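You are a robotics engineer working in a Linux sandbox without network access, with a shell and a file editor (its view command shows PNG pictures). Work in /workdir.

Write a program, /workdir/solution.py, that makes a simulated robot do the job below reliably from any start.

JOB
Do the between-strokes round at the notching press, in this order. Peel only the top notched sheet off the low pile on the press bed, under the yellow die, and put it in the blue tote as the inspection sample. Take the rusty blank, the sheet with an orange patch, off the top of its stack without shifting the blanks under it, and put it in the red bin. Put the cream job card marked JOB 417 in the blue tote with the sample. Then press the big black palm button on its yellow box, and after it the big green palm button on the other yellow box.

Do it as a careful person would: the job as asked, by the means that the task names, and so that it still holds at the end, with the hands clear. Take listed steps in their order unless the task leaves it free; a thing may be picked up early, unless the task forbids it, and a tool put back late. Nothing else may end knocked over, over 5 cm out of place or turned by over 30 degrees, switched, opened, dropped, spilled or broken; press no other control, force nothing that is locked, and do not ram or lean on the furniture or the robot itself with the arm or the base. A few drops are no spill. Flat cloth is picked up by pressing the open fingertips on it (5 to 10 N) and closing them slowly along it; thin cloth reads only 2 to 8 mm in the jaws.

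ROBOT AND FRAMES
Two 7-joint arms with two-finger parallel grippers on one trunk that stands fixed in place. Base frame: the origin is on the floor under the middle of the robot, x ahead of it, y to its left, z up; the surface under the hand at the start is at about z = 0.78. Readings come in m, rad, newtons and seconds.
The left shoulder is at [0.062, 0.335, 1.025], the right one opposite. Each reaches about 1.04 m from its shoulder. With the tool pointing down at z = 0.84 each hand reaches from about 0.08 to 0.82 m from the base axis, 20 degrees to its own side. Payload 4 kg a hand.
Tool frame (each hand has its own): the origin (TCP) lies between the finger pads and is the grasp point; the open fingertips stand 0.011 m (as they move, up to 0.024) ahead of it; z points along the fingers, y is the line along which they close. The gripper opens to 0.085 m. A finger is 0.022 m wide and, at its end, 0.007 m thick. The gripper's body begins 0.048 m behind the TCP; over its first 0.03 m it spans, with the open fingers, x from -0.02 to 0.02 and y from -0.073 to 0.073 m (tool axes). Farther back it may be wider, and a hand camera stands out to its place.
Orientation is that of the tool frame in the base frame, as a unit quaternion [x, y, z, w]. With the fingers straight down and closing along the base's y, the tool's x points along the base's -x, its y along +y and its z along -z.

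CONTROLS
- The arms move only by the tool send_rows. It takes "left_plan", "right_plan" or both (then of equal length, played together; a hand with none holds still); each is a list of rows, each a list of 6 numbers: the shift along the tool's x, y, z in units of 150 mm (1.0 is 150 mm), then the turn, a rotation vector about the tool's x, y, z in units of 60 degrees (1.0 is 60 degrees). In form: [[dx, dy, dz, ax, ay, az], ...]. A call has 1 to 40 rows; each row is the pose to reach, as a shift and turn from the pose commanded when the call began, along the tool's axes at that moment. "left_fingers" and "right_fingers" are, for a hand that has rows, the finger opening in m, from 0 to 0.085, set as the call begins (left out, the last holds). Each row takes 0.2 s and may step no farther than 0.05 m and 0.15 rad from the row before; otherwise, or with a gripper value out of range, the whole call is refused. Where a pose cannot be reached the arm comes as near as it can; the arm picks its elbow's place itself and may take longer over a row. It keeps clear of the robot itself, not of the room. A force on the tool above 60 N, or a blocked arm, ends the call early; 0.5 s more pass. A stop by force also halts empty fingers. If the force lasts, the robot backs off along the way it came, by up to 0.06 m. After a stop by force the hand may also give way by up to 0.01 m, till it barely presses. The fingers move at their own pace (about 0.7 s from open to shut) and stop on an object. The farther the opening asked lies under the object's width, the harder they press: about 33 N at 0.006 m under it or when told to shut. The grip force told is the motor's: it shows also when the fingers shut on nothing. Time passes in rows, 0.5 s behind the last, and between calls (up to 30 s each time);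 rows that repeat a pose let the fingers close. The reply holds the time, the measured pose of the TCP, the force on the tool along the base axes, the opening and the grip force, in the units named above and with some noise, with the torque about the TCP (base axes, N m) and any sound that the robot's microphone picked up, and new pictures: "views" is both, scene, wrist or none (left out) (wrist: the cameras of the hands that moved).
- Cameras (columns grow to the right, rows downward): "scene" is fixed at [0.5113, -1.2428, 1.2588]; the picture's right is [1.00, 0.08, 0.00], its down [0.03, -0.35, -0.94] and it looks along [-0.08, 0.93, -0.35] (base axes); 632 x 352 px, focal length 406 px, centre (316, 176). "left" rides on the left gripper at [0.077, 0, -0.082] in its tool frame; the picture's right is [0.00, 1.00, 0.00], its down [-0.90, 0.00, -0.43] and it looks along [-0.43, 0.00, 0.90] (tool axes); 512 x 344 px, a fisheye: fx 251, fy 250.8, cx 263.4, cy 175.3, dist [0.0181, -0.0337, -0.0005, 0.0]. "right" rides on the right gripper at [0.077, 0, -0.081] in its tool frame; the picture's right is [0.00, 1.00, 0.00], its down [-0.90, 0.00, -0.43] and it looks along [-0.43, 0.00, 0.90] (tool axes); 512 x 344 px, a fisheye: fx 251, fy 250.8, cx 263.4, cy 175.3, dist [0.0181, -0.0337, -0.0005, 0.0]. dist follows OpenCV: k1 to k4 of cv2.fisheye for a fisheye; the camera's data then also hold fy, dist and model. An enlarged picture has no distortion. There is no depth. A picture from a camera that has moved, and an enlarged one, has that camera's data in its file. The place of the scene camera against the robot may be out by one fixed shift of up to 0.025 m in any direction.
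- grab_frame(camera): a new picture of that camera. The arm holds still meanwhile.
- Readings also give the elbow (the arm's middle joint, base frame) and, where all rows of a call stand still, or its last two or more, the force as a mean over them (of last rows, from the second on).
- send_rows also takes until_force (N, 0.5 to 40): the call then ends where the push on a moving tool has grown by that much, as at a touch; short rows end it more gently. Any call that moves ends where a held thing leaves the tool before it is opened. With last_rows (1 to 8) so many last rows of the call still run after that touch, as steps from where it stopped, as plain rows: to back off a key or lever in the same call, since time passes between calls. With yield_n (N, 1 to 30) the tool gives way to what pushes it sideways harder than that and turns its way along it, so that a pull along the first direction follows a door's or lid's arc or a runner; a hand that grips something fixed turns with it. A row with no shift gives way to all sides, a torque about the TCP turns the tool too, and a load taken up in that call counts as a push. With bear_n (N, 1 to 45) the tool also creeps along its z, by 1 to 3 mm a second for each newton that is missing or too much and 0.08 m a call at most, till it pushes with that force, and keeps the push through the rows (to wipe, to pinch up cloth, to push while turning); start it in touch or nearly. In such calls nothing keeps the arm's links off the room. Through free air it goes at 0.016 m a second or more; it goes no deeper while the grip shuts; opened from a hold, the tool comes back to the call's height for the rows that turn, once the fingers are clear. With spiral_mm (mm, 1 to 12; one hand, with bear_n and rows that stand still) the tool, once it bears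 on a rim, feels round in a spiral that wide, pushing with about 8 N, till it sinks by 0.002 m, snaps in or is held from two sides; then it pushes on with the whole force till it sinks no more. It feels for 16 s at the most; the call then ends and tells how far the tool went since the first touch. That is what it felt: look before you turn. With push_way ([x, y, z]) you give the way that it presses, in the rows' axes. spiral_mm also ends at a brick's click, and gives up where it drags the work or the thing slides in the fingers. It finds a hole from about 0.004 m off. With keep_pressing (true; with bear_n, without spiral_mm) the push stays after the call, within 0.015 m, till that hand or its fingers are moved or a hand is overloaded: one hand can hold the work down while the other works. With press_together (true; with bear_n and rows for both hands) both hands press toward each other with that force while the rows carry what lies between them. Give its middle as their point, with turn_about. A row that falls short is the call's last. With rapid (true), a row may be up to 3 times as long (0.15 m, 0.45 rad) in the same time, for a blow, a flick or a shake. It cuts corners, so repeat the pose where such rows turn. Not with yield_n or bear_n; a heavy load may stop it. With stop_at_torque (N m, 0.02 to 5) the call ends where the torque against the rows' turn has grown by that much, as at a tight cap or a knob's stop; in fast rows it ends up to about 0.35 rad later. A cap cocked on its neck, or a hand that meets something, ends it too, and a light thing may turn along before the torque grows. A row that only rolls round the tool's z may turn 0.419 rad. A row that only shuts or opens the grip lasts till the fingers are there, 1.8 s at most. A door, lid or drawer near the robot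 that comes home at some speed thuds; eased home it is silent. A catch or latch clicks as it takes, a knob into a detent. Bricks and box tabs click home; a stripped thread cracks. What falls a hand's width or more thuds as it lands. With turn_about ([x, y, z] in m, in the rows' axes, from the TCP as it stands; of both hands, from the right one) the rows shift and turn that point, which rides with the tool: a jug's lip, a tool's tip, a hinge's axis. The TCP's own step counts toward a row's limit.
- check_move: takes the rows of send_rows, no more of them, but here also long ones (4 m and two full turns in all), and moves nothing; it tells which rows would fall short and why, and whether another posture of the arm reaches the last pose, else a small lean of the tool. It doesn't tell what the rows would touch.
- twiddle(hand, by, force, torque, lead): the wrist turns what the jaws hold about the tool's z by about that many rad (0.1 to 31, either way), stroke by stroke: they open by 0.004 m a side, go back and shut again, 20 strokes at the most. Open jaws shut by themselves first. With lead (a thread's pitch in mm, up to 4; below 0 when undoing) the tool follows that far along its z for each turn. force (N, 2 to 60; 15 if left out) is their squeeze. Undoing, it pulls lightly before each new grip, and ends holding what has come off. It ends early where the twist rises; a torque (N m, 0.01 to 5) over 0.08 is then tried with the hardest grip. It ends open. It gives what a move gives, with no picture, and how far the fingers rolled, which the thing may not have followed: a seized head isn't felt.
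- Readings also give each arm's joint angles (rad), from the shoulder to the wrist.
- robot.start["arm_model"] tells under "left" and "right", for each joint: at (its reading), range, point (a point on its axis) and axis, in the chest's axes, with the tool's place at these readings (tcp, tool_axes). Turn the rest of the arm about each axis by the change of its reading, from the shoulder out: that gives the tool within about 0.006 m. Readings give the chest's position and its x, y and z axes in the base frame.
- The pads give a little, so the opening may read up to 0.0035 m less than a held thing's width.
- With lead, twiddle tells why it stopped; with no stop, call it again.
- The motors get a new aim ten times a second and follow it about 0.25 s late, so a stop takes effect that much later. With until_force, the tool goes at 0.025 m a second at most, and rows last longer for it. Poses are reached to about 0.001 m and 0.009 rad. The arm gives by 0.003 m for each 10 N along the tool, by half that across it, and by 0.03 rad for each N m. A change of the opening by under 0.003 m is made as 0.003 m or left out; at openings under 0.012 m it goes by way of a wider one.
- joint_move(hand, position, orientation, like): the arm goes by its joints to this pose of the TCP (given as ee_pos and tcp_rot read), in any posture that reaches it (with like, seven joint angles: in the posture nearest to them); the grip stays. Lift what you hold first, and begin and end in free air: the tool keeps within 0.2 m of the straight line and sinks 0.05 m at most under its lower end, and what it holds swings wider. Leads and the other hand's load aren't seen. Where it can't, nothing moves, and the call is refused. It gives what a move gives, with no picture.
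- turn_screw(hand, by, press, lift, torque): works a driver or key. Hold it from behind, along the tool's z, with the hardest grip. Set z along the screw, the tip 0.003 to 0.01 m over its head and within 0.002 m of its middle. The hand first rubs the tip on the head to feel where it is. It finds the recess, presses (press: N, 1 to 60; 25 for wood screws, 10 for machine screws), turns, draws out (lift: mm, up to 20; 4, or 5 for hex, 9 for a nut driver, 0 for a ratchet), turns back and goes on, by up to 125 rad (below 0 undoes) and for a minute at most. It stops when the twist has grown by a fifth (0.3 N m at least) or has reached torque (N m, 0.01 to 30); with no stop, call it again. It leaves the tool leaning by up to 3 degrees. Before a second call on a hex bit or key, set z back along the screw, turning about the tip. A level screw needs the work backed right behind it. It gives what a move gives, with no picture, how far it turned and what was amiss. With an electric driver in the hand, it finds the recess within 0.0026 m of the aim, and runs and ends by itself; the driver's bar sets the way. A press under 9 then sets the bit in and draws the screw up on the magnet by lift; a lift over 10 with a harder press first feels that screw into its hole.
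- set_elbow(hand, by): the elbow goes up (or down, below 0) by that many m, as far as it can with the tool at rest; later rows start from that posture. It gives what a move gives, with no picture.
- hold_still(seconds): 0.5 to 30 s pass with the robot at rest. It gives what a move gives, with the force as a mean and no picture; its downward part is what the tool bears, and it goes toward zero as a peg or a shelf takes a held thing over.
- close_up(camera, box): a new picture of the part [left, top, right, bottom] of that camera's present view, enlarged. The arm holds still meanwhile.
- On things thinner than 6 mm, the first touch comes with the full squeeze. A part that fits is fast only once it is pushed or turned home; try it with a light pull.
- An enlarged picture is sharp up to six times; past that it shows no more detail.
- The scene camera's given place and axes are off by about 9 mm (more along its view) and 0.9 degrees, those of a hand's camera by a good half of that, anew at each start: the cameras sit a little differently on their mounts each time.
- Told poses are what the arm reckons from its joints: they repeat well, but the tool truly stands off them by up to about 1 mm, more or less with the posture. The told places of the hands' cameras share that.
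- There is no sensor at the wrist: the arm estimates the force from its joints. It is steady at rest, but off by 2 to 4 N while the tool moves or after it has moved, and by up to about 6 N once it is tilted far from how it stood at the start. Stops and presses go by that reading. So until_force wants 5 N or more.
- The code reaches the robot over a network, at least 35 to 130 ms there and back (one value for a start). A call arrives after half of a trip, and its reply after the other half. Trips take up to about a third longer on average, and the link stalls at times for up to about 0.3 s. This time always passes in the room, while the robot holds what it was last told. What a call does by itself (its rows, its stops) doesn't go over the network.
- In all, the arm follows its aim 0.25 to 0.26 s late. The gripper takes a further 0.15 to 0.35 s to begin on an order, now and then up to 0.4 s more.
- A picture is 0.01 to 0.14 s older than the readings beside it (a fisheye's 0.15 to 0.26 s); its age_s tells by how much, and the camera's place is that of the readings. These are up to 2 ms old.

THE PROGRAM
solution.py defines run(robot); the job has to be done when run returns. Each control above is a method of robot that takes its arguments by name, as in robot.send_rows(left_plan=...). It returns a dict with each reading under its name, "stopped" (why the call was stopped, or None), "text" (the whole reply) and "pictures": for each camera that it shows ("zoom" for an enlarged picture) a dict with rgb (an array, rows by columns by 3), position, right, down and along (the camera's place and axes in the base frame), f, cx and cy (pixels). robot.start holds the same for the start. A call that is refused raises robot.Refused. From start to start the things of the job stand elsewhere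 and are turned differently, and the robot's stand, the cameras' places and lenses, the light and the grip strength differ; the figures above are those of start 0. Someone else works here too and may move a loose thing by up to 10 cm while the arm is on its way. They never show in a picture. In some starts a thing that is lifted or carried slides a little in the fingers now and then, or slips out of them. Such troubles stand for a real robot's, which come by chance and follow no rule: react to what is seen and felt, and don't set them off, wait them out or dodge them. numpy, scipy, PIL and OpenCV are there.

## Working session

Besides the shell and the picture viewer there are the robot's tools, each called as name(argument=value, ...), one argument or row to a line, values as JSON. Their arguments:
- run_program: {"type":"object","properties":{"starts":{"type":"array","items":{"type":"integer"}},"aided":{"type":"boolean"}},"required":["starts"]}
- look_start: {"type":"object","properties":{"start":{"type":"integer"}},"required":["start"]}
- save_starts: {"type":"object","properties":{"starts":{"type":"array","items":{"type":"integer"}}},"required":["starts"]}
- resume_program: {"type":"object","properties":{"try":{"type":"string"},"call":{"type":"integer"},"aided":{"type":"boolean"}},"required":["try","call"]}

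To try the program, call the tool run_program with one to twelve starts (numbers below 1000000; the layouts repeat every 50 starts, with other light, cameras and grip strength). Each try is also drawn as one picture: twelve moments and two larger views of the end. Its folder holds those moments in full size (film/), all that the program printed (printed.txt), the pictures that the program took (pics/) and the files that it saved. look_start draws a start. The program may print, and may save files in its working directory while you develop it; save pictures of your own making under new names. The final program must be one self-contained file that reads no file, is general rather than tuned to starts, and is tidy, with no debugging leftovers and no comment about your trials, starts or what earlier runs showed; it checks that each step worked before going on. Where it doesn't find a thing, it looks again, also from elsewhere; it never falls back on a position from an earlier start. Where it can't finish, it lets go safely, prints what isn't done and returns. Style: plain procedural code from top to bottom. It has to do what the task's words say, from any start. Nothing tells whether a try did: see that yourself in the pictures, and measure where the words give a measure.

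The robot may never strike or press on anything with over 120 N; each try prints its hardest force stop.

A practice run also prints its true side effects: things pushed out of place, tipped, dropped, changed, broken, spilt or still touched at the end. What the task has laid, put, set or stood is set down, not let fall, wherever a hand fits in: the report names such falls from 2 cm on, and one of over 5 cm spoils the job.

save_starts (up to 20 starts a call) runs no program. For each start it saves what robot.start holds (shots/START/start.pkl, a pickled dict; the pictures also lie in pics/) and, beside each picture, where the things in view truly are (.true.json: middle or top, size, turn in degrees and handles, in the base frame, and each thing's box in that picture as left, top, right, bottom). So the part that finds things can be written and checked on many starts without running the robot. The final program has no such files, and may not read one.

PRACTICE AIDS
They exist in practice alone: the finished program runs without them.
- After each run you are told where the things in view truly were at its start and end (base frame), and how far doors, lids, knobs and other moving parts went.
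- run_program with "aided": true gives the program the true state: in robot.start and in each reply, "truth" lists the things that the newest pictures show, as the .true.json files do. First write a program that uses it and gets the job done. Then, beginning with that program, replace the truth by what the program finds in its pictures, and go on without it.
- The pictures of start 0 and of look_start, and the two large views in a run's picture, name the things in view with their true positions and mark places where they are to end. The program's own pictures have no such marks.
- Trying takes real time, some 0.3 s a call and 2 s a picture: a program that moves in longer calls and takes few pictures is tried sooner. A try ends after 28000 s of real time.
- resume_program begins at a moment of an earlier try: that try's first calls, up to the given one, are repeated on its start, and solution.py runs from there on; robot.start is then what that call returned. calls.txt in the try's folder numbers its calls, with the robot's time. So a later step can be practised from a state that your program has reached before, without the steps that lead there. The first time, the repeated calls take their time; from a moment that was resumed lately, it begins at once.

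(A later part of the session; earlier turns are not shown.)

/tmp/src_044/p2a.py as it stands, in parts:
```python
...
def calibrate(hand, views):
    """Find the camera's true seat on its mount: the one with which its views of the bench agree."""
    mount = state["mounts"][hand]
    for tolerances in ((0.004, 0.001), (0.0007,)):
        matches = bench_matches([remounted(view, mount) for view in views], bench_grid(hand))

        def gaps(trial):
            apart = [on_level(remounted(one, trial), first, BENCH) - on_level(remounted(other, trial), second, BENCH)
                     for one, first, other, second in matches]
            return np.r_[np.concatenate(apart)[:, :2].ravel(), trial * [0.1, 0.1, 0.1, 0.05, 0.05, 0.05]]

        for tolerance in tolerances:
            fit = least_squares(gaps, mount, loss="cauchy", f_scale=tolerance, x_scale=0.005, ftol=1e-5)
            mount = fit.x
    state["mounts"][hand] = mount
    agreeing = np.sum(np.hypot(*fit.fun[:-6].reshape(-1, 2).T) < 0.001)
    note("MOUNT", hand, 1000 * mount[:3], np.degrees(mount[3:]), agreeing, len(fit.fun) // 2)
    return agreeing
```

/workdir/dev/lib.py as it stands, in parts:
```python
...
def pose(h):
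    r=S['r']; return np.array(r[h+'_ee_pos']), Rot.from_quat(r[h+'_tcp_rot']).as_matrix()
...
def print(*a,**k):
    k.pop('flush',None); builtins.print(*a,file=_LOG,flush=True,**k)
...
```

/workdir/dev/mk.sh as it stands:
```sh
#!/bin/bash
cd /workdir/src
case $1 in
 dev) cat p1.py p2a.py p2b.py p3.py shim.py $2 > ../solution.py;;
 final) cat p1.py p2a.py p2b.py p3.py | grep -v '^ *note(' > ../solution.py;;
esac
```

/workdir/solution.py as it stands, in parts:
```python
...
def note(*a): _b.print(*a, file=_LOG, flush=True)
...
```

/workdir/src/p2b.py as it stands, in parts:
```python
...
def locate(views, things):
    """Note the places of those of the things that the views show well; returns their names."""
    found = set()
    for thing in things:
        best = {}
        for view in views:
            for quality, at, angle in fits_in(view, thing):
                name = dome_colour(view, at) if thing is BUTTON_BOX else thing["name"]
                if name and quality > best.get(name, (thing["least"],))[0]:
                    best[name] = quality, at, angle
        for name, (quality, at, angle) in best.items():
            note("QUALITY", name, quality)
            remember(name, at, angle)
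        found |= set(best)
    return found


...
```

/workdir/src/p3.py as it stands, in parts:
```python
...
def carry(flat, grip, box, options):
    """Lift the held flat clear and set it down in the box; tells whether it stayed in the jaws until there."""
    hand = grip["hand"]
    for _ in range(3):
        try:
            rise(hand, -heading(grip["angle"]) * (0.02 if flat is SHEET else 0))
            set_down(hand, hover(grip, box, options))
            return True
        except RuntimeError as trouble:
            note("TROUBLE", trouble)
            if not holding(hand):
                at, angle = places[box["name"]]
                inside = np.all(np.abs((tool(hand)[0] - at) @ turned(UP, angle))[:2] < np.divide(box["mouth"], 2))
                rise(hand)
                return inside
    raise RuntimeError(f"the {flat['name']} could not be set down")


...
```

run_program(
  starts=[259,262,263,264,265,266,267,268,269,270],
  aided=true,
)

```text
start 259: the program ran to its end; ended at 390 s after 176 calls; force stops 0; side effects: none; picture: runs/061_start259/film.png
truly, at the start (base frame, m): notched sheet middle [0.819, -0.203, 0.787], turned -77.0 degrees; dispatch tote middle [0.33, -0.559, 0.84], turned 73.0 degrees; rusty blank middle [0.702, 0.234, 0.88], turned -90.0 degrees; reject bin middle [0.303, 0.095, 0.843], turned -150.0 degrees; job card middle [0.3, -0.213, 0.811], turned -90.0 degrees; black palm button middle [0.535, -0.02, 0.849], slid to -0.0 (shut 0.0, open 0.006); green palm button middle [0.535, -0.4, 0.849], slid to -0.0 (shut 0.0, open 0.006); counter reset button middle [0.515, 0.155, 0.852], slid to -0.0 (shut 0.0, open 0.005); sanding block middle [0.3, -0.213, 0.795], turned -90.0 degrees; mode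 selector middle [0.53, 0.25, 0.854], turned to 0.0 degrees (shut 0.0, open 60.0); stop button middle [0.52, 0.315, 0.852], slid to -0.0 (shut 0.0, open 0.005)
truly, at the end (base frame, m): notched sheet middle [0.351, -0.564, 0.784], turned -107.0 degrees; dispatch tote middle [0.33, -0.559, 0.84], turned 73.0 degrees; rusty blank middle [0.309, 0.1, 0.784], turned -60.0 degrees; reject bin middle [0.307, 0.093, 0.843], turned -150.0 degrees; job card middle [0.347, -0.502, 0.786], turned 163.0 degrees; black palm button middle [0.535, -0.02, 0.849], slid to -0.0 (shut 0.0, open 0.006); green palm button middle [0.535, -0.4, 0.849], slid to -0.0 (shut 0.0, open 0.006); big spanner middle [0.255, 0.674, 0.785], turned -88.0 degrees; marker pen middle [0.35, 0.65, 0.789], turned -82.0 degrees; shank nut middle [0.939, -0.249, 1.039], turned to 0.0 degrees (shut 0.0, open 360.0); sanding block middle [0.306, -0.214, 0.795], turned -90.0 degrees
truly, parts that move: black palm button slides from 0 (shut) to 6 (open) mm: -0 at the start, -0 to 6 on the way, -0 at the end; green palm button slides from 0 (shut) to 6 (open) mm: -0 at the start, -0 to 6 on the way, -0 at the end; counter reset button slides from 0 (shut) to 5 (open) mm: -0 at the start, -0 to -0 on the way, -0 at the end; mode selector turns from 0 (shut) to 60 (open) degrees: 0 at the start, 0 to 0 on the way, 0 at the end; stop button slides from 0 (shut) to 5 (open) mm: -0 at the start, -0 to -0 on the way, -0 at the end; start button slides from 0 (shut) to 5 (open) mm: -0 at the start, -0 to -0 on the way, -0 at the end; emergency stop knob slides from 0 (shut) to 8 (open) mm: 0 at the start, 0 to 0 on the way, 0 at the end; shank nut turns from 0 (shut) to 360 (open) degrees: 0 at the start, 0 to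 0 on the way, 0 at the end
The round is done.

start 262: the program ran to its end; ended at 389 s after 171 calls; force stops 0; side effects: none; picture: runs/061_start262/film.png
truly, at the start (base frame, m): notched sheet middle [0.819, -0.153, 0.787], turned -77.0 degrees; dispatch tote middle [0.389, -0.549, 0.84], turned -83.0 degrees; rusty blank middle [0.702, 0.284, 0.88], turned -90.0 degrees; reject bin middle [0.352, 0.023, 0.842], turned 141.0 degrees; job card middle [0.3, -0.195, 0.811], turned -90.0 degrees; black palm button middle [0.535, 0.03, 0.849], slid to -0.0 (shut 0.0, open 0.006); green palm button middle [0.535, -0.35, 0.849], slid to -0.0 (shut 0.0, open 0.006); counter reset button middle [0.515, 0.205, 0.852], slid to -0.0 (shut 0.0, open 0.005); sanding block middle [0.3, -0.195, 0.795], turned -90.0 degrees; mode selector middle [0.53, 0.3, 0.854], turned to 0.0 degrees (shut 0.0, open 60.0); steel blank middle [0.702, 0.284, 0.879], turned -91.0 degrees; steel blank middle [0.702, 0.284, 0.879], turned -91.0 degrees; stop button middle [0.52, 0.365, 0.852], slid to -0.0 (shut 0.0, open 0.005); steel blank middle [0.701, 0.285, 0.875], turned -92.0 degrees; steel blank middle [0.702, 0.285, 0.876], turned -91.0 degrees; strapped blank bundle middle [0.703, 0.286, 0.859], turned -92.0 degrees
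truly, at the end (base frame, m): notched sheet middle [0.402, -0.547, 0.784], turned -81.0 degrees; dispatch tote middle [0.389, -0.549, 0.84], turned -83.0 degrees; rusty blank middle [0.353, 0.023, 0.784], turned -130.0 degrees; reject bin middle [0.352, 0.023, 0.843], turned 141.0 degrees; job card middle [0.435, -0.543, 0.786], turned 97.0 degrees; black palm button middle [0.535, 0.03, 0.849], slid to -0.0 (shut 0.0, open 0.006); green palm button middle [0.535, -0.35, 0.849], slid to -0.0 (shut 0.0, open 0.006); big spanner middle [0.255, 0.724, 0.785], turned -88.0 degrees; marker pen middle [0.35, 0.7, 0.789], turned -82.0 degrees; sanding block middle [0.306, -0.195, 0.795], turned -90.0 degrees; shank nut middle [0.939, -0.199, 1.039], turned to 0.0 degrees (shut 0.0, open 360.0)
truly, parts that move: black palm button slides from 0 (shut) to 6 (open) mm: -0 at the start, -0 to 6 on the way, -0 at the end; green palm button slides from 0 (shut) to 6 (open) mm: -0 at the start, -0 to 6 on the way, -0 at the end; counter reset button slides from 0 (shut) to 5 (open) mm: -0 at the start, -0 to -0 on the way, -0 at the end; mode selector turns from 0 (shut) to 60 (open) degrees: 0 at the start, 0 to 0 on the way, 0 at the end; stop button slides from 0 (shut) to 5 (open) mm: -0 at the start, -0 to -0 on the way, -0 at the end; start button slides from 0 (shut) to 5 (open) mm: -0 at the start, -0 to -0 on the way, -0 at the end; emergency stop knob slides from 0 (shut) to 8 (open) mm: 0 at the start, 0 to 0 on the way, 0 at the end; mains isolator turns from 0 (shut) to 90 (open) degrees: 90 at the start, 90 to 90 on the way, 90 at the end
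The round is done.

start 263: the program ran to its end; ended at 394 s after 189 calls; force stops 0; side effects: none; picture: runs/061_start263/film.png
truly, at the start (base frame, m): notched sheet middle [0.869, -0.153, 0.787], turned -77.0 degrees; dispatch tote middle [0.419, -0.61, 0.84], turned 151.0 degrees; rusty blank middle [0.752, 0.284, 0.88], turned -90.0 degrees; reject bin middle [0.404, 0.153, 0.843], turned -151.0 degrees; job card middle [0.35, -0.222, 0.811], turned -90.0 degrees; black palm button middle [0.585, 0.03, 0.849], slid to -0.0 (shut 0.0, open 0.006); green palm button middle [0.585, -0.35, 0.849], slid to -0.0 (shut 0.0, open 0.006); counter reset button middle [0.565, 0.205, 0.852], slid to -0.0 (shut 0.0, open 0.005); mode selector middle [0.58, 0.3, 0.854], turned to 0.0 degrees (shut 0.0, open 60.0); sanding block middle [0.35, -0.222, 0.795], turned -90.0 degrees; stop button middle [0.57, 0.365, 0.852], slid to -0.0 (shut 0.0, open 0.005); steel blank middle [0.752, 0.284, 0.879], turned -91.0 degrees; steel blank middle [0.752, 0.284, 0.879], turned -91.0 degrees; steel blank middle [0.752, 0.284, 0.878], turned -91.0 degrees; steel blank middle [0.753, 0.284, 0.877], turned -91.0 degrees; steel blank middle [0.751, 0.285, 0.875], turned -92.0 degrees
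truly, at the end (base frame, m): notched sheet middle [0.411, -0.625, 0.784], turned 150.0 degrees; dispatch tote middle [0.419, -0.61, 0.84], turned 151.0 degrees; rusty blank middle [0.404, 0.153, 0.784], turned -61.0 degrees; reject bin middle [0.404, 0.153, 0.843], turned -151.0 degrees; job card middle [0.428, -0.594, 0.786], turned -119.0 degrees; black palm button middle [0.585, 0.03, 0.849], slid to -0.0 (shut 0.0, open 0.006); green palm button middle [0.585, -0.35, 0.849], slid to -0.0 (shut 0.0, open 0.006); big spanner middle [0.305, 0.724, 0.785], turned -88.0 degrees; sanding block middle [0.351, -0.226, 0.795], turned -91.0 degrees; marker pen middle [0.4, 0.7, 0.789], turned -82.0 degrees
truly, parts that move: black palm button slides from 0 (shut) to 6 (open) mm: -0 at the start, -0 to 6 on the way, -0 at the end; green palm button slides from 0 (shut) to 6 (open) mm: -0 at the start, -0 to 6 on the way, -0 at the end; counter reset button slides from 0 (shut) to 5 (open) mm: -0 at the start, -0 to -0 on the way, -0 at the end; mode selector turns from 0 (shut) to 60 (open) degrees: 0 at the start, 0 to 0 on the way, 0 at the end; stop button slides from 0 (shut) to 5 (open) mm: -0 at the start, -0 to -0 on the way, -0 at the end; start button slides from 0 (shut) to 5 (open) mm: -0 at the start, -0 to -0 on the way, -0 at the end; emergency stop knob slides from 0 (shut) to 8 (open) mm: 0 at the start, 0 to 0 on the way, 0 at the end; mains isolator turns from 0 (shut) to 90 (open) degrees: 90 at the start, 90 to 90 on the way, 90 at the end
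The round is done.

start 264: the program ran to its end; ended at 418 s after 196 calls; force stops 0; side effects: none; picture: runs/061_start264/film.png
truly, at the start (base frame, m): notched sheet middle [0.819, -0.203, 0.787], turned -77.0 degrees; dispatch tote middle [0.312, -0.53, 0.84], turned 85.0 degrees; rusty blank middle [0.702, 0.234, 0.88], turned -90.0 degrees; reject bin middle [0.308, 0.053, 0.843], turned 152.0 degrees; job card middle [0.3, -0.212, 0.811], turned -90.0 degrees; black palm button middle [0.535, -0.02, 0.849], slid to -0.0 (shut 0.0, open 0.006); green palm button middle [0.535, -0.4, 0.849], slid to -0.0 (shut 0.0, open 0.006); counter reset button middle [0.515, 0.155, 0.852], slid to -0.0 (shut 0.0, open 0.005); mode selector middle [0.53, 0.25, 0.854], turned to 0.0 degrees (shut 0.0, open 60.0); steel blank middle [0.702, 0.234, 0.879], turned -91.0 degrees; steel blank middle [0.702, 0.234, 0.879], turned -91.0 degrees; steel blank middle [0.702, 0.234, 0.878], turned -91.0 degrees; steel blank middle [0.701, 0.235, 0.875], turned -92.0 degrees; steel blank middle [0.702, 0.235, 0.876], turned -91.0 degrees; steel blank middle [0.702, 0.235, 0.875], turned -91.0 degrees; strapped blank bundle middle [0.703, 0.236, 0.859], turned -92.0 degrees
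truly, at the end (base frame, m): notched sheet middle [0.33, -0.53, 0.784], turned -94.0 degrees; dispatch tote middle [0.312, -0.53, 0.84], turned 85.0 degrees; rusty blank middle [0.31, 0.054, 0.784], turned -119.0 degrees; reject bin middle [0.309, 0.052, 0.843], turned 152.0 degrees; job card middle [0.315, -0.47, 0.786], turned 175.0 degrees; black palm button middle [0.535, -0.02, 0.849], slid to -0.0 (shut 0.0, open 0.006); green palm button middle [0.535, -0.4, 0.849], slid to -0.0 (shut 0.0, open 0.006); big spanner middle [0.255, 0.674, 0.785], turned -88.0 degrees; marker pen middle [0.35, 0.65, 0.789], turned -82.0 degrees; shank nut middle [0.939, -0.249, 1.039], turned to 0.0 degrees (shut 0.0, open 360.0); sanding block middle [0.307, -0.213, 0.795], turned -90.0 degrees
truly, parts that move: black palm button slides from 0 (shut) to 6 (open) mm: -0 at the start, -0 to 6 on the way, -0 at the end; green palm button slides from 0 (shut) to 6 (open) mm: -0 at the start, -0 to 6 on the way, -0 at the end; counter reset button slides from 0 (shut) to 5 (open) mm: -0 at the start, -0 to -0 on the way, -0 at the end; mode selector turns from 0 (shut) to 60 (open) degrees: 0 at the start, 0 to 0 on the way, 0 at the end; stop button slides from 0 (shut) to 5 (open) mm: -0 at the start, -0 to -0 on the way, -0 at the end; start button slides from 0 (shut) to 5 (open) mm: -0 at the start, -0 to -0 on the way, -0 at the end; emergency stop knob slides from 0 (shut) to 8 (open) mm: 0 at the start, 0 to 0 on the way, 0 at the end; shank nut turns from 0 (shut) to 360 (open) degrees: 0 at the start, 0 to 0 on the way, 0 at the end
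The round is done.

start 265: the program ran to its end; ended at 416 s after 192 calls; force stops 0; side effects: none; picture: runs/061_start265/film.png
truly, at the start (base frame, m): notched sheet middle [0.819, -0.103, 0.787], turned -77.0 degrees; dispatch tote middle [0.337, -0.515, 0.84], turned -56.0 degrees; rusty blank middle [0.702, 0.334, 0.88], turned -90.0 degrees; reject bin middle [0.293, 0.19, 0.843], turned 7.0 degrees; job card middle [0.3, -0.225, 0.811], turned -90.0 degrees; black palm button middle [0.535, 0.08, 0.849], slid to -0.0 (shut 0.0, open 0.006); green palm button middle [0.535, -0.3, 0.849], slid to -0.0 (shut 0.0, open 0.006); counter reset button middle [0.515, 0.255, 0.852], slid to -0.0 (shut 0.0, open 0.005); mode selector middle [0.53, 0.35, 0.854], turned to 0.0 degrees (shut 0.0, open 60.0); stop button middle [0.52, 0.415, 0.852], slid to -0.0 (shut 0.0, open 0.005); steel blank middle [0.702, 0.334, 0.879], turned -91.0 degrees; steel blank middle [0.702, 0.334, 0.879], turned -91.0 degrees; steel blank middle [0.702, 0.334, 0.878], turned -91.0 degrees; steel blank middle [0.703, 0.334, 0.877], turned -91.0 degrees; steel blank middle [0.701, 0.335, 0.875], turned -92.0 degrees; steel blank middle [0.702, 0.335, 0.876], turned -91.0 degrees
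truly, at the end (base frame, m): notched sheet middle [0.353, -0.504, 0.784], turned -55.0 degrees; dispatch tote middle [0.337, -0.515, 0.84], turned -56.0 degrees; rusty blank middle [0.295, 0.187, 0.784], turned -83.0 degrees; reject bin middle [0.293, 0.19, 0.843], turned 7.0 degrees; job card middle [0.321, -0.524, 0.786], turned -145.0 degrees; black palm button middle [0.535, 0.08, 0.849], slid to -0.0 (shut 0.0, open 0.006); green palm button middle [0.535, -0.3, 0.849], slid to -0.0 (shut 0.0, open 0.006); big spanner middle [0.255, 0.774, 0.785], turned -88.0 degrees; marker pen middle [0.35, 0.75, 0.789], turned -82.0 degrees; sanding block middle [0.301, -0.219, 0.795], turned -91.0 degrees; emergency stop knob middle [0.535, 0.53, 0.869], slid to 0.0 (shut 0.0, open 0.008); shank nut middle [0.939, -0.149, 1.039], turned to 0.0 degrees (shut 0.0, open 360.0)
truly, parts that move: black palm button slides from 0 (shut) to 6 (open) mm: -0 at the start, -0 to 6 on the way, -0 at the end; green palm button slides from 0 (shut) to 6 (open) mm: -0 at the start, -0 to 6 on the way, -0 at the end; counter reset button slides from 0 (shut) to 5 (open) mm: -0 at the start, -0 to -0 on the way, -0 at the end; mode selector turns from 0 (shut) to 60 (open) degrees: 0 at the start, 0 to 0 on the way, 0 at the end; stop button slides from 0 (shut) to 5 (open) mm: -0 at the start, -0 to -0 on the way, -0 at the end; emergency stop knob slides from 0 (shut) to 8 (open) mm: 0 at the start, 0 to 0 on the way, 0 at the end; start button slides from 0 (shut) to 5 (open) mm: -0 at the start, -0 to -0 on the way, -0 at the end; mains isolator turns from 0 (shut) to 90 (open) degrees: 90 at the start, 90 to 90 on the way, 90 at the end
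The round is done.

start 266: the program ran to its end; ended at 394 s after 176 calls; force stops 0; side effects: none; picture: runs/061_start266/film.png
truly, at the start (base frame, m): notched sheet middle [0.819, -0.153, 0.787], turned -77.0 degrees; dispatch tote middle [0.301, -0.246, 0.84], turned -88.0 degrees; rusty blank middle [0.702, 0.284, 0.88], turned -90.0 degrees; reject bin middle [0.339, 0.317, 0.842], turned -9.0 degrees; job card middle [0.3, 0.0, 0.811], turned -90.0 degrees; black palm button middle [0.535, 0.03, 0.849], slid to -0.0 (shut 0.0, open 0.006); green palm button middle [0.535, -0.35, 0.849], slid to -0.0 (shut 0.0, open 0.006); counter reset button middle [0.515, 0.205, 0.852], slid to -0.0 (shut 0.0, open 0.005); sanding block middle [0.3, 0.0, 0.795], turned -90.0 degrees; mode selector middle [0.53, 0.3, 0.854], turned to 0.0 degrees (shut 0.0, open 60.0)
truly, at the end (base frame, m): notched sheet middle [0.285, -0.247, 0.784], turned 91.0 degrees; dispatch tote middle [0.301, -0.246, 0.84], turned -88.0 degrees; rusty blank middle [0.335, 0.318, 0.784], turned -99.0 degrees; reject bin middle [0.34, 0.317, 0.843], turned -9.0 degrees; job card middle [0.296, -0.197, 0.786], turned -179.0 degrees; black palm button middle [0.535, 0.03, 0.849], slid to -0.0 (shut 0.0, open 0.006); green palm button middle [0.535, -0.35, 0.849], slid to -0.0 (shut 0.0, open 0.006); big spanner middle [0.255, 0.724, 0.785], turned -88.0 degrees; marker pen middle [0.35, 0.7, 0.789], turned -82.0 degrees; shank nut middle [0.939, -0.199, 1.039], turned to 0.0 degrees (shut 0.0, open 360.0)
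truly, parts that move: black palm button slides from 0 (shut) to 6 (open) mm: -0 at the start, -0 to 6 on the way, -0 at the end; green palm button slides from 0 (shut) to 6 (open) mm: -0 at the start, -0 to 6 on the way, -0 at the end; counter reset button slides from 0 (shut) to 5 (open) mm: -0 at the start, -0 to -0 on the way, -0 at the end; mode selector turns from 0 (shut) to 60 (open) degrees: 0 at the start, 0 to 0 on the way, 0 at the end; stop button slides from 0 (shut) to 5 (open) mm: -0 at the start, -0 to -0 on the way, -0 at the end; start button slides from 0 (shut) to 5 (open) mm: -0 at the start, -0 to -0 on the way, -0 at the end; emergency stop knob slides from 0 (shut) to 8 (open) mm: 0 at the start, 0 to 0 on the way, 0 at the end; mains isolator turns from 0 (shut) to 90 (open) degrees: 90 at the start, 90 to 90 on the way, 90 at the end
The round is done.

start 267: the program ran to its end; ended at 416 s after 199 calls; force stops 0; side effects: none; picture: runs/061_start267/film.png
truly, at the start (base frame, m): notched sheet middle [0.819, -0.103, 0.787], turned -77.0 degrees; dispatch tote middle [0.369, -0.43, 0.84], turned -133.0 degrees; rusty blank middle [0.702, 0.334, 0.88], turned -90.0 degrees; reject bin middle [0.337, 0.29, 0.842], turned -55.0 degrees; job card middle [0.3, -0.077, 0.811], turned -90.0 degrees; black palm button middle [0.535, 0.08, 0.849], slid to -0.0 (shut 0.0, open 0.006); green palm button middle [0.535, -0.3, 0.849], slid to -0.0 (shut 0.0, open 0.006); counter reset button middle [0.515, 0.255, 0.852], slid to -0.0 (shut 0.0, open 0.005); mode selector middle [0.53, 0.35, 0.854], turned to 0.0 degrees (shut 0.0, open 60.0); stop button middle [0.52, 0.415, 0.852], slid to -0.0 (shut 0.0, open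 0.005); steel blank middle [0.702, 0.334, 0.879], turned -91.0 degrees; steel blank middle [0.702, 0.334, 0.879], turned -91.0 degrees; steel blank middle [0.702, 0.334, 0.877], turned -91.0 degrees; steel blank middle [0.701, 0.335, 0.875], turned -92.0 degrees; steel blank middle [0.702, 0.336, 0.876], turned -91.0 degrees; start button middle [0.52, 0.465, 0.852], slid to -0.0 (shut 0.0, open 0.005)
truly, at the end (base frame, m): notched sheet middle [0.384, -0.442, 0.784], turned -133.0 degrees; dispatch tote middle [0.369, -0.43, 0.84], turned -133.0 degrees; rusty blank middle [0.335, 0.294, 0.784], turned -144.0 degrees; reject bin middle [0.337, 0.29, 0.843], turned -55.0 degrees; job card middle [0.413, -0.385, 0.786], turned 136.0 degrees; black palm button middle [0.535, 0.08, 0.849], slid to -0.0 (shut 0.0, open 0.006); green palm button middle [0.535, -0.3, 0.849], slid to -0.0 (shut 0.0, open 0.006); big spanner middle [0.255, 0.774, 0.785], turned -88.0 degrees; marker pen middle [0.35, 0.75, 0.789], turned -82.0 degrees; shank nut middle [0.939, -0.149, 1.039], turned to 0.0 degrees (shut 0.0, open 360.0); emergency stop knob middle [0.535, 0.53, 0.869], slid to 0.0 (shut 0.0, open 0.008)
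truly, parts that move: black palm button slides from 0 (shut) to 6 (open) mm: -0 at the start, -0 to 6 on the way, -0 at the end; green palm button slides from 0 (shut) to 6 (open) mm: -0 at the start, -0 to 6 on the way, -0 at the end; counter reset button slides from 0 (shut) to 5 (open) mm: -0 at the start, -0 to -0 on the way, -0 at the end; mode selector turns from 0 (shut) to 60 (open) degrees: 0 at the start, 0 to 0 on the way, 0 at the end; stop button slides from 0 (shut) to 5 (open) mm: -0 at the start, -0 to -0 on the way, -0 at the end; start button slides from 0 (shut) to 5 (open) mm: -0 at the start, -0 to -0 on the way, -0 at the end; emergency stop knob slides from 0 (shut) to 8 (open) mm: 0 at the start, 0 to 0 on the way, 0 at the end; mains isolator turns from 0 (shut) to 90 (open) degrees: 90 at the start, 90 to 90 on the way, 90 at the end
The round is done.

start 268: the program ran to its end; ended at 404 s after 185 calls; force stops 0; side effects: none; picture: runs/061_start268/film.png
truly, at the start (base frame, m): notched sheet middle [0.819, -0.203, 0.787], turned -77.0 degrees; dispatch tote middle [0.344, -0.536, 0.84], turned -75.0 degrees; rusty blank middle [0.702, 0.234, 0.88], turned -90.0 degrees; reject bin middle [0.272, -0.035, 0.842], turned 177.0 degrees; job card middle [0.3, -0.232, 0.811], turned -90.0 degrees; black palm button middle [0.535, -0.02, 0.849], slid to -0.0 (shut 0.0, open 0.006); green palm button middle [0.535, -0.4, 0.849], slid to -0.0 (shut 0.0, open 0.006); counter reset button middle [0.515, 0.155, 0.852], slid to -0.0 (shut 0.0, open 0.005); mode selector middle [0.53, 0.25, 0.854], turned to 0.0 degrees (shut 0.0, open 60.0); stop button middle [0.52, 0.315, 0.852], slid to -0.0 (shut 0.0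, open 0.005); steel blank middle [0.702, 0.234, 0.879], turned -91.0 degrees; steel blank middle [0.702, 0.234, 0.879], turned -91.0 degrees; sanding block middle [0.3, -0.232, 0.795], turned -90.0 degrees; steel blank middle [0.701, 0.235, 0.875], turned -92.0 degrees; steel blank middle [0.702, 0.235, 0.876], turned -91.0 degrees; strapped blank bundle middle [0.703, 0.236, 0.859], turned -92.0 degrees
truly, at the end (base frame, m): notched sheet middle [0.359, -0.532, 0.784], turned -73.0 degrees; dispatch tote middle [0.344, -0.536, 0.84], turned -75.0 degrees; rusty blank middle [0.273, -0.037, 0.784], turned -92.0 degrees; reject bin middle [0.272, -0.035, 0.843], turned 177.0 degrees; job card middle [0.387, -0.523, 0.786], turned 105.0 degrees; black palm button middle [0.535, -0.02, 0.849], slid to -0.0 (shut 0.0, open 0.006); green palm button middle [0.535, -0.4, 0.849], slid to -0.0 (shut 0.0, open 0.006); big spanner middle [0.255, 0.674, 0.785], turned -88.0 degrees; marker pen middle [0.35, 0.65, 0.789], turned -82.0 degrees; shank nut middle [0.939, -0.249, 1.039], turned to 0.0 degrees (shut 0.0, open 360.0); sanding block middle [0.307, -0.233, 0.795], turned -91.0 degrees
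truly, parts that move: black palm button slides from 0 (shut) to 6 (open) mm: -0 at the start, -0 to 6 on the way, -0 at the end; green palm button slides from 0 (shut) to 6 (open) mm: -0 at the start, -0 to 6 on the way, -0 at the end; counter reset button slides from 0 (shut) to 5 (open) mm: -0 at the start, -0 to -0 on the way, -0 at the end; mode selector turns from 0 (shut) to 60 (open) degrees: 0 at the start, 0 to 0 on the way, 0 at the end; stop button slides from 0 (shut) to 5 (open) mm: -0 at the start, -0 to -0 on the way, -0 at the end; start button slides from 0 (shut) to 5 (open) mm: -0 at the start, -0 to -0 on the way, -0 at the end; emergency stop knob slides from 0 (shut) to 8 (open) mm: 0 at the start, 0 to 0 on the way, 0 at the end; shank nut turns from 0 (shut) to 360 (open) degrees: 0 at the start, 0 to 0 on the way, 0 at the end
The round is done.

start 269: the program ran to its end; ended at 430 s after 194 calls; force stops 0; side effects: none; picture: runs/061_start269/film.png
truly, at the start (base frame, m): notched sheet middle [0.819, -0.103, 0.787], turned -77.0 degrees; dispatch tote middle [0.354, -0.439, 0.84], turned 9.0 degrees; rusty blank middle [0.702, 0.334, 0.88], turned -90.0 degrees; reject bin middle [0.3, 0.01, 0.842], turned -2.0 degrees; job card middle [0.3, -0.208, 0.811], turned -90.0 degrees; black palm button middle [0.535, 0.08, 0.849], slid to -0.0 (shut 0.0, open 0.006); green palm button middle [0.535, -0.3, 0.849], slid to -0.0 (shut 0.0, open 0.006); counter reset button middle [0.515, 0.255, 0.852], slid to -0.0 (shut 0.0, open 0.005); mode selector middle [0.53, 0.35, 0.854], turned to 0.0 degrees (shut 0.0, open 60.0); stop button middle [0.52, 0.415, 0.852], slid to -0.0 (shut 0.0, open 0.005); steel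 blank middle [0.702, 0.334, 0.879], turned -91.0 degrees; steel blank middle [0.703, 0.334, 0.877], turned -91.0 degrees; steel blank middle [0.701, 0.335, 0.875], turned -92.0 degrees; steel blank middle [0.702, 0.335, 0.875], turned -91.0 degrees; sanding block middle [0.3, -0.208, 0.795], turned -90.0 degrees; strapped blank bundle middle [0.703, 0.336, 0.859], turned -92.0 degrees
truly, at the end (base frame, m): notched sheet middle [0.355, -0.457, 0.784], turned -171.0 degrees; dispatch tote middle [0.354, -0.439, 0.84], turned 9.0 degrees; rusty blank middle [0.297, 0.008, 0.784], turned -92.0 degrees; reject bin middle [0.301, 0.01, 0.843], turned -2.0 degrees; job card middle [0.347, -0.395, 0.786], turned -172.0 degrees; black palm button middle [0.535, 0.08, 0.849], slid to -0.0 (shut 0.0, open 0.006); green palm button middle [0.535, -0.3, 0.849], slid to -0.0 (shut 0.0, open 0.006); big spanner middle [0.255, 0.774, 0.785], turned -88.0 degrees; marker pen middle [0.35, 0.75, 0.789], turned -82.0 degrees; sanding block middle [0.304, -0.209, 0.795], turned -89.0 degrees; emergency stop knob middle [0.535, 0.53, 0.869], slid to 0.0 (shut 0.0, open 0.008); shank nut middle [0.939, -0.149, 1.039], turned to 0.0 degrees (shut 0.0, open 360.0)
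truly, parts that move: black palm button slides from 0 (shut) to 6 (open) mm: -0 at the start, -0 to 6 on the way, -0 at the end; green palm button slides from 0 (shut) to 6 (open) mm: -0 at the start, -0 to 6 on the way, -0 at the end; counter reset button slides from 0 (shut) to 5 (open) mm: -0 at the start, -0 to -0 on the way, -0 at the end; mode selector turns from 0 (shut) to 60 (open) degrees: 0 at the start, 0 to 0 on the way, 0 at the end; stop button slides from 0 (shut) to 5 (open) mm: -0 at the start, -0 to -0 on the way, -0 at the end; start button slides from 0 (shut) to 5 (open) mm: -0 at the start, -0 to -0 on the way, -0 at the end; emergency stop knob slides from 0 (shut) to 8 (open) mm: 0 at the start, 0 to 0 on the way, 0 at the end; mains isolator turns from 0 (shut) to 90 (open) degrees: 90 at the start, 90 to 90 on the way, 90 at the end
The round is done.

start 270: the program ran to its end; ended at 407 s after 190 calls; force stops 0; side effects: none; picture: runs/061_start270/film.png
truly, at the start (base frame, m): notched sheet middle [0.919, -0.053, 0.787], turned -77.0 degrees; dispatch tote middle [0.432, -0.331, 0.84], turned -61.0 degrees; rusty blank middle [0.802, 0.384, 0.88], turned -90.0 degrees; reject bin middle [0.375, 0.369, 0.842], turned 4.0 degrees; job card middle [0.4, 0.136, 0.811], turned -90.0 degrees; black palm button middle [0.635, 0.13, 0.849], slid to -0.0 (shut 0.0, open 0.006); green palm button middle [0.635, -0.25, 0.849], slid to -0.0 (shut 0.0, open 0.006); sanding block middle [0.4, 0.136, 0.795], turned -90.0 degrees
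truly, at the end (base frame, m): notched sheet middle [0.445, -0.325, 0.784], turned -60.0 degrees; dispatch tote middle [0.432, -0.331, 0.84], turned -61.0 degrees; rusty blank middle [0.37, 0.369, 0.784], turned -86.0 degrees; reject bin middle [0.376, 0.369, 0.843], turned 4.0 degrees; job card middle [0.4, -0.28, 0.786], turned -60.0 degrees; black palm button middle [0.635, 0.13, 0.849], slid to -0.0 (shut 0.0, open 0.006); green palm button middle [0.635, -0.25, 0.849], slid to -0.0 (shut 0.0, open 0.006); big spanner middle [0.355, 0.824, 0.785], turned -88.0 degrees
truly, parts that move: black palm button slides from 0 (shut) to 6 (open) mm: -0 at the start, -0 to 6 on the way, -0 at the end; green palm button slides from 0 (shut) to 6 (open) mm: -0 at the start, -0 to 6 on the way, -0 at the end; counter reset button slides from 0 (shut) to 5 (open) mm: -0 at the start, -0 to -0 on the way, -0 at the end; mode selector turns from 0 (shut) to 60 (open) degrees: 0 at the start, 0 to 0 on the way, 0 at the end; stop button slides from 0 (shut) to 5 (open) mm: -0 at the start, -0 to -0 on the way, -0 at the end; emergency stop knob slides from 0 (shut) to 8 (open) mm: 0 at the start, 0 to 0 on the way, 0 at the end; start button slides from 0 (shut) to 5 (open) mm: -0 at the start, -0 to -0 on the way, -0 at the end; mains isolator turns from 0 (shut) to 90 (open) degrees: 90 at the start, 90 to 90 on the way, 90 at the end
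The round is done.
```

```bash
cd /workdir && cat dev/under.py; python dev/under.py 2>&1 | tail -30; for d in runs/061_start*; do echo $d $(grep -c TROUBLE $d/log.txt) $(grep -c "pinch_up" $d/log.txt) $(grep -c "search" $d/log.txt); done
```

```text
import json,sys,glob,numpy as np
for d in sorted(glob.glob(f"runs/{sys.argv[1]}_*")):
    T=json.load(open(d+"/truth.json"))
    ks=sorted(T,key=int)
    out=[]
    for name,zmax in (("steel blank",1),("notched sheet",0.7866)):
        seq=[]
        for k in ks:
            ts=sorted([t for t in T[k]["truth"] if t["name"]==name and t["centre"][0]>0.65 and t["centre"][2]<zmax],key=lambda t:-t["centre"][2])
            if ts: seq.append((k,ts))
        def f(ts): return [(round(1000*t["centre"][0]),round(1000*t["centre"][1]),round(10000*t["centre"][2]),t["yaw"]) for t in ts[:2]]
        if seq: out.append(f"{f(seq[0][1])} -> {f(seq[-1][1])}")
    print(d[5:],*out,sep="\n    ")
Traceback (most recent call last):
  File "/workdir/dev/under.py", line 2, in <module>
    for d in sorted(glob.glob(f"runs/{sys.argv[1]}_*")):
                                      ~~~~~~~~^^^
IndexError: list index out of range
runs/061_start259 1 15 0
runs/061_start262 0 15 0
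runs/061_start263 0 15 0
runs/061_start264 0 15 6
runs/061_start265 0 15 2
runs/061_start266 0 15 0
runs/061_start267 0 15 0
runs/061_start268 0 15 0
runs/061_start269 0 15 0
runs/061_start270 0 15 0
```

```bash
cd /workdir && dev/mk.sh final && awk 'length>120{print FILENAME": "FNR": "length}' solution.py; python -m pyflakes solution.py 2>&1 | head; python - <<'E'
import ast,re
s=open('/workdir/solution.py').read()
t=ast.parse(s)
names=[n.name for n in t.body if isinstance(n,ast.FunctionDef)]
for n in t.body:
    if isinstance(n,ast.Assign):
        for x in ast.walk(n.targets[0]):
            if isinstance(x,ast.Name): names.append(x.id)
for n in names:
    c=len(re.findall(r'\b'+n+r'\b',s))
    if c<2: print('unused',n)
print('note' , re.findall(r'.*\bnote\(.*',s))
for f in t.body:
    if isinstance(f,ast.FunctionDef):
        st={x.id for x in ast.walk(f) if isinstance(x,ast.Name) and isinstance(x.ctx,ast.Store)}|{a.arg for a in f.args.args}
        ld={x.id for x in ast.walk(f) if isinstance(x,ast.Name) and isinstance(x.ctx,ast.Load)}
        if st-ld-{'_'}: print(f.name, st-ld-{'_'})
print(len(s.split('\n')))
E
grep -n "^def \|^# ---" solution.py | head -150 | awk -F: '{printf "%s ", $1}' >/dev/null; grep -n -B3 "^# ------" solution.py | head -60
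```

```text
solution.py: 564: 122
python3.13: No module named pyflakes
note []
1324
71-places = {}  # name -> (position, heading of the long side) as last seen
72-
73-
74:# ---------------------------------------------------------------- geometry
--
111-    return poses
112-
113-
114:# ---------------------------------------------------------------- clearance
--
173-    return np.inf if gap < 0.003 else 100 * max(0.012 - gap, 0)
174-
175-
176:# ---------------------------------------------------------------- arm model
--
234-    return [(cost[i], first[i]) for i in np.argsort(cost) if np.isfinite(cost[i])]
235-
236-
237:# ---------------------------------------------------------------- motion
--
391-        travel(other, [rest_pose(other)])
392-
393-
394:# ---------------------------------------------------------------- cameras
--
463-    return np.clip(0.5 * (before - after) / min(before - 2 * peak + after, -1e-9), -1, 1)
464-
465-
466:# ---------------------------------------------------------------- calibrating the hand cameras
--
528-    return agreeing
529-
530-
531:# ---------------------------------------------------------------- recognising things
--
788-    return pale.sum() * 0.002 ** 2 > 0.18 * np.prod(flat["size"])
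789-
790-
791:# ---------------------------------------------------------------- looking around
--
838-            search(name, thing, SIDE)
839-
840-
841:# ---------------------------------------------------------------- taking a flat thing
--
1047-    return found and facing(flat, angle)[2] == grip["length"]
1048-
1049-
1050:# ---------------------------------------------------------------- fetching a flat that fell on the bench
--
1131-    raise RuntimeError(f"the fallen {name} would not slide")
1132-
1133-
1134:# ---------------------------------------------------------------- setting it down
--
1242-    raise RuntimeError(f"the {flat['name']} slipped and could not be taken again")
1243-
1244-
1245:# ---------------------------------------------------------------- the palm buttons
--
```

```bash
cd /workdir && python dev/under.py 061; grep TROUBLE -B3 -A8 runs/061_start259/log.txt | cut -c1-220; sed -n 560,568p solution.py; grep -n "search" runs/061_start264/log.txt runs/061_start265/log.txt | cut -c1-200
```

```text
061_start259
    [(702, 234, 8790, -91.0), (702, 234, 8780, -91.0)] -> [(701, 233, 8790, -91.0), (701, 233, 8790, -91.0)]
    [(815, -197, 7850, -81.0), (813, -199, 7840, -80.0)] -> [(815, -201, 7860, -79.0), (813, -198, 7850, -81.0)]
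061_start262
    [(702, 284, 8790, -91.0), (702, 284, 8790, -91.0)] -> [(701, 284, 8790, -91.0), (700, 284, 8790, -92.0)]
    [(815, -147, 7850, -81.0), (813, -149, 7840, -80.0)] -> [(816, -150, 7860, -78.0), (814, -147, 7850, -81.0)]
061_start263
    [(752, 284, 8790, -91.0), (752, 284, 8790, -91.0)] -> [(752, 283, 8790, -91.0), (752, 283, 8790, -91.0)]
    [(867, -150, 7860, -79.0), (865, -147, 7850, -81.0)] -> [(868, -150, 7860, -78.0), (865, -147, 7850, -81.0)]
061_start264
    [(702, 234, 8790, -91.0), (702, 234, 8790, -91.0)] -> [(701, 234, 8790, -91.0), (701, 234, 8790, -91.0)]
    [(813, -199, 7840, -80.0), (810, -198, 7830, -81.0)] -> [(816, -200, 7860, -79.0), (814, -197, 7850, -81.0)]
061_start265
    [(702, 334, 8790, -91.0), (702, 334, 8790, -91.0)] -> [(702, 333, 8790, -91.0), (701, 333, 8790, -92.0)]
    [(817, -100, 7860, -79.0), (815, -97, 7850, -81.0)] -> [(817, -100, 7860, -78.0), (815, -97, 7850, -81.0)]
061_start266
    [(702, 284, 8790, -91.0), (702, 284, 8790, -91.0)] -> [(701, 284, 8790, -91.0), (700, 284, 8790, -91.0)]
    [(815, -147, 7850, -81.0), (813, -149, 7840, -80.0)] -> [(817, -149, 7860, -78.0), (815, -146, 7850, -81.0)]
061_start267
    [(702, 334, 8790, -91.0), (702, 334, 8790, -91.0)] -> [(701, 334, 8790, -91.0), (701, 335, 8790, -91.0)]
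    [(817, -100, 7860, -78.0), (815, -97, 7850, -81.0)] -> [(817, -100, 7860, -79.0), (815, -97, 7850, -81.0)]
061_start268
    [(702, 234, 8790, -91.0), (702, 235, 8760, -91.0)] -> [(701, 233, 8790, -91.0), (701, 233, 8790, -91.0)]
    [(817, -200, 7860, -79.0), (815, -197, 7850, -81.0)] -> [(819, -200, 7860, -77.0), (816, -199, 7840, -79.0)]
061_start269
    [(702, 334, 8790, -91.0), (702, 334, 8790, -91.0)] -> [(702, 333, 8790, -91.0), (701, 333, 8790, -91.0)]
    [(817, -100, 7860, -79.0), (815, -97, 7850, -81.0)] -> [(818, -99, 7860, -78.0), (814, -99, 7840, -80.0)]
061_start270
    [(801, 385, 8750, -92.0), (750, 770, 7800, -87.0)] -> [(801, 384, 8790, -91.0), (802, 384, 8790, -91.0)]
    [(917, -50, 7860, -79.0), (915, -47, 7850, -81.0)] -> [(915, -50, 7860, -79.0), (914, -47, 7850, -81.0)]
      HELD rusty blank [-0.036  0.     0.053]
PUT 3 70 True [2.06, 2.26, 2.66, 2.86, 3.37, 3.57, 5.84, 5.88]
118 272.1 l joint_move joints_to<travel<hover [0.336  0.0708 1.1669] F [ 0.7 -1.2 -2. ] w 0.0 17.0 [ 0.8  0.1 -0.1  1.4  0.2  1.6  0.2] the held thing left the tool heard: thud
TROUBLE the left arm was stopped on its way (stopped (left hand): the held thing left the tool; the commanded pose is now the measured one)
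120 273.2 l grab_frame look<seen_in<transfer [0.3368 0.0715 1.1676] F [ 1.4 -1.  -2.4] w 0.0 16.9  
      TRUE reject bin [0.307, 0.093, 0.843] -150.0 tilt 0
      TRUE rusty blank [0.309, 0.1, 0.784] -60.0 tilt 180
IN BOX 0.9884684684684685
GRIP ['right', np.float64(180.35824052897527), 46, -1, 0, 0.0] 3.7188931764232502
121 286.1 l joint_move joints_to<travel<use_only [0.2492 0.66   1.1798] F [ 0.4 -0.7 -1.4] w 0.0 16.9 [-0.6  0.   0.5  1.4 -0.   1.5  0. ] 
122 295.2 r joint_move joints_to<travel<approach [ 0.3852 -0.2145  1.1299] F [ 1.4 -1.8 -0.1] w 0.016 0.0 [ 0.1 -0.1 -0.2  1.7 -0.   1.3  2.8] 
124 296.3 r grab_frame look<approach<transfer [ 0.3853 -0.2147  1.1299] F [ 1.4 -1.9 -0.2] w 0.016 0.0  
def extents(view, block, pose):
    """How far the block's colour reaches, at least and at most, in each direction on the level of its top."""
    corners = np.array([[1, 1], [1, -1], [-1, -1], [-1, 1]]) / 2
    axes = turned(UP, pose[2])[:2, :2].T
    top, foot = [pose[:2] + corners * np.subtract(block[part], 2 * block["rounding"]) @ axes for part in ("size", "foot")]
    eye = view["at"]
    foot = eye[:2] + (foot - eye[:2]) * (eye[2] - block["top"]) / (eye[2] - block["bottom"])
    whole = np.vstack([top, foot])
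    return [(points @ DIRECTIONS).max(axis=0) + block["rounding"]
runs/061_start264/log.txt:44: 50 113.6 l joint_move joints_to<look_from<search [0.4697 0.2202 1.1701] F [-0.6  2.9 -0.8] w 0.0159 0.1 [ 0.3 -0.1 -0.   1.6  0.2  1.1 -0.4] 
runs/061_start264/log.txt:45: 52 114.7 l grab_frame look<look_from<search [0.4697 0.2201 1.1701] F [-0.7  3.  -0.7] w 0.0159 0.0  
runs/061_start264/log.txt:46: 53 118.7 l joint_move joints_to<look_from<search [0.44   0.5202 1.1698] F [ 0.2 -1.   0.6] w 0.0159 0.1 [-0.5  0.1  0.1  1.4 -0.2  1.4  0.6] 
runs/061_start264/log.txt:47: 55 119.8 l grab_frame look<look_from<search [0.44   0.5198 1.1702] F [ 0.  -1.   0.6] w 0.0159 0.1  
runs/061_start264/log.txt:48: 56 125.3 l joint_move joints_to<look_from<search [0.3195 0.0497 1.1698] F [ 1.2  1.8 -0.1] w 0.0159 0.0 [ 0.9  0.1 -0.1  1.4  0.1  1.6 -0.9] 
runs/061_start264/log.txt:49: 58 126.3 l grab_frame look<look_from<search [0.3197 0.0499 1.1698] F [1.  1.7 0. ] w 0.0159 0.0  
runs/061_start265/log.txt:157:119 273.9 l joint_move joints_to<look_from<search [0.2801 0.1893 1.17  ] F [ 0.8 -1.1 -2. ] w 0.0008 36.2 [ 0.7 -0.2  0.   1.7  0.1  1.6 -0.7] 
runs/061_start265/log.txt:159:121 274.9 l grab_frame look<look_from<search [0.2803 0.1892 1.1699] F [ 0.9 -1.1 -2. ] w 0.0008 36.2  
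```

```bash
cd /workdir && python - <<'E'
p='src/p2b.py'; s=open(p).read()
old='''    top, foot = [pose[:2] + corners * np.subtract(block[part], 2 * block["rounding"]) @ axes for part in ("size", "foot")]
'''
new='''    top, foot = [pose[:2] + corners * np.subtract(block[part], 2 * block["rounding"]) @ axes
                 for part in ("size", "foot")]
'''
assert old in s; s=s.replace(old,new)
old='''        for name, (quality, at, angle) in best.items():
            note("QUALITY", name, quality)
'''
new='''        for name, (_, at, angle) in best.items():
            note("QUALITY", name, _)
'''
assert old in s; s=s.replace(old,new)
open(p,'w').write(s)
p='src/p3.py'; s=open(p).read()
old='''        except RuntimeError as trouble:
            note("TROUBLE", trouble)
'''
new='''        except RuntimeError:
            note("TROUBLE", _sys.exc_info()[1])
'''
assert old in s; s=s.replace(old,new)
open(p,'w').write(s)
p='src/p2a.py'; s=open(p).read()
old='''    agreeing = np.sum(np.hypot(*fit.fun[:-6].reshape(-1, 2).T) < 0.001)
    note("MOUNT", hand, 1000 * mount[:3], np.degrees(mount[3:]), agreeing, len(fit.fun) // 2)
    return agreeing
'''
new='''    note("MOUNT", hand, 1000 * mount[:3], np.degrees(mount[3:]), np.sum(np.hypot(*fit.fun[:-6].reshape(-1, 2).T) < 0.001), len(fit.fun) // 2)
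    return np.sum(np.hypot(*fit.fun[:-6].reshape(-1, 2).T) < 0.001)
'''
assert old in s; s=s.replace(old,new)
old='''    """Find the camera's true seat on its mount: the one with which its views of the bench agree."""'''
new='''    """Find the camera's true seat, with which its views of the bench agree; tells at how many spots they do."""'''
assert old in s; s=s.replace(old,new)
open(p,'w').write(s)
E
dev/mk.sh final && awk 'length>120{print FILENAME": "FNR": "length}' solution.py; python -c "import solution" && grep -c "_sys\|note(" solution.py; tail -c 300 solution.py | cat -A | tail -4
```

```text
0
        try:$
            let_go()$
        except (RuntimeError, robot.Refused) as further:$
            print(f"The hands could not be cleared: {further}.")$
```

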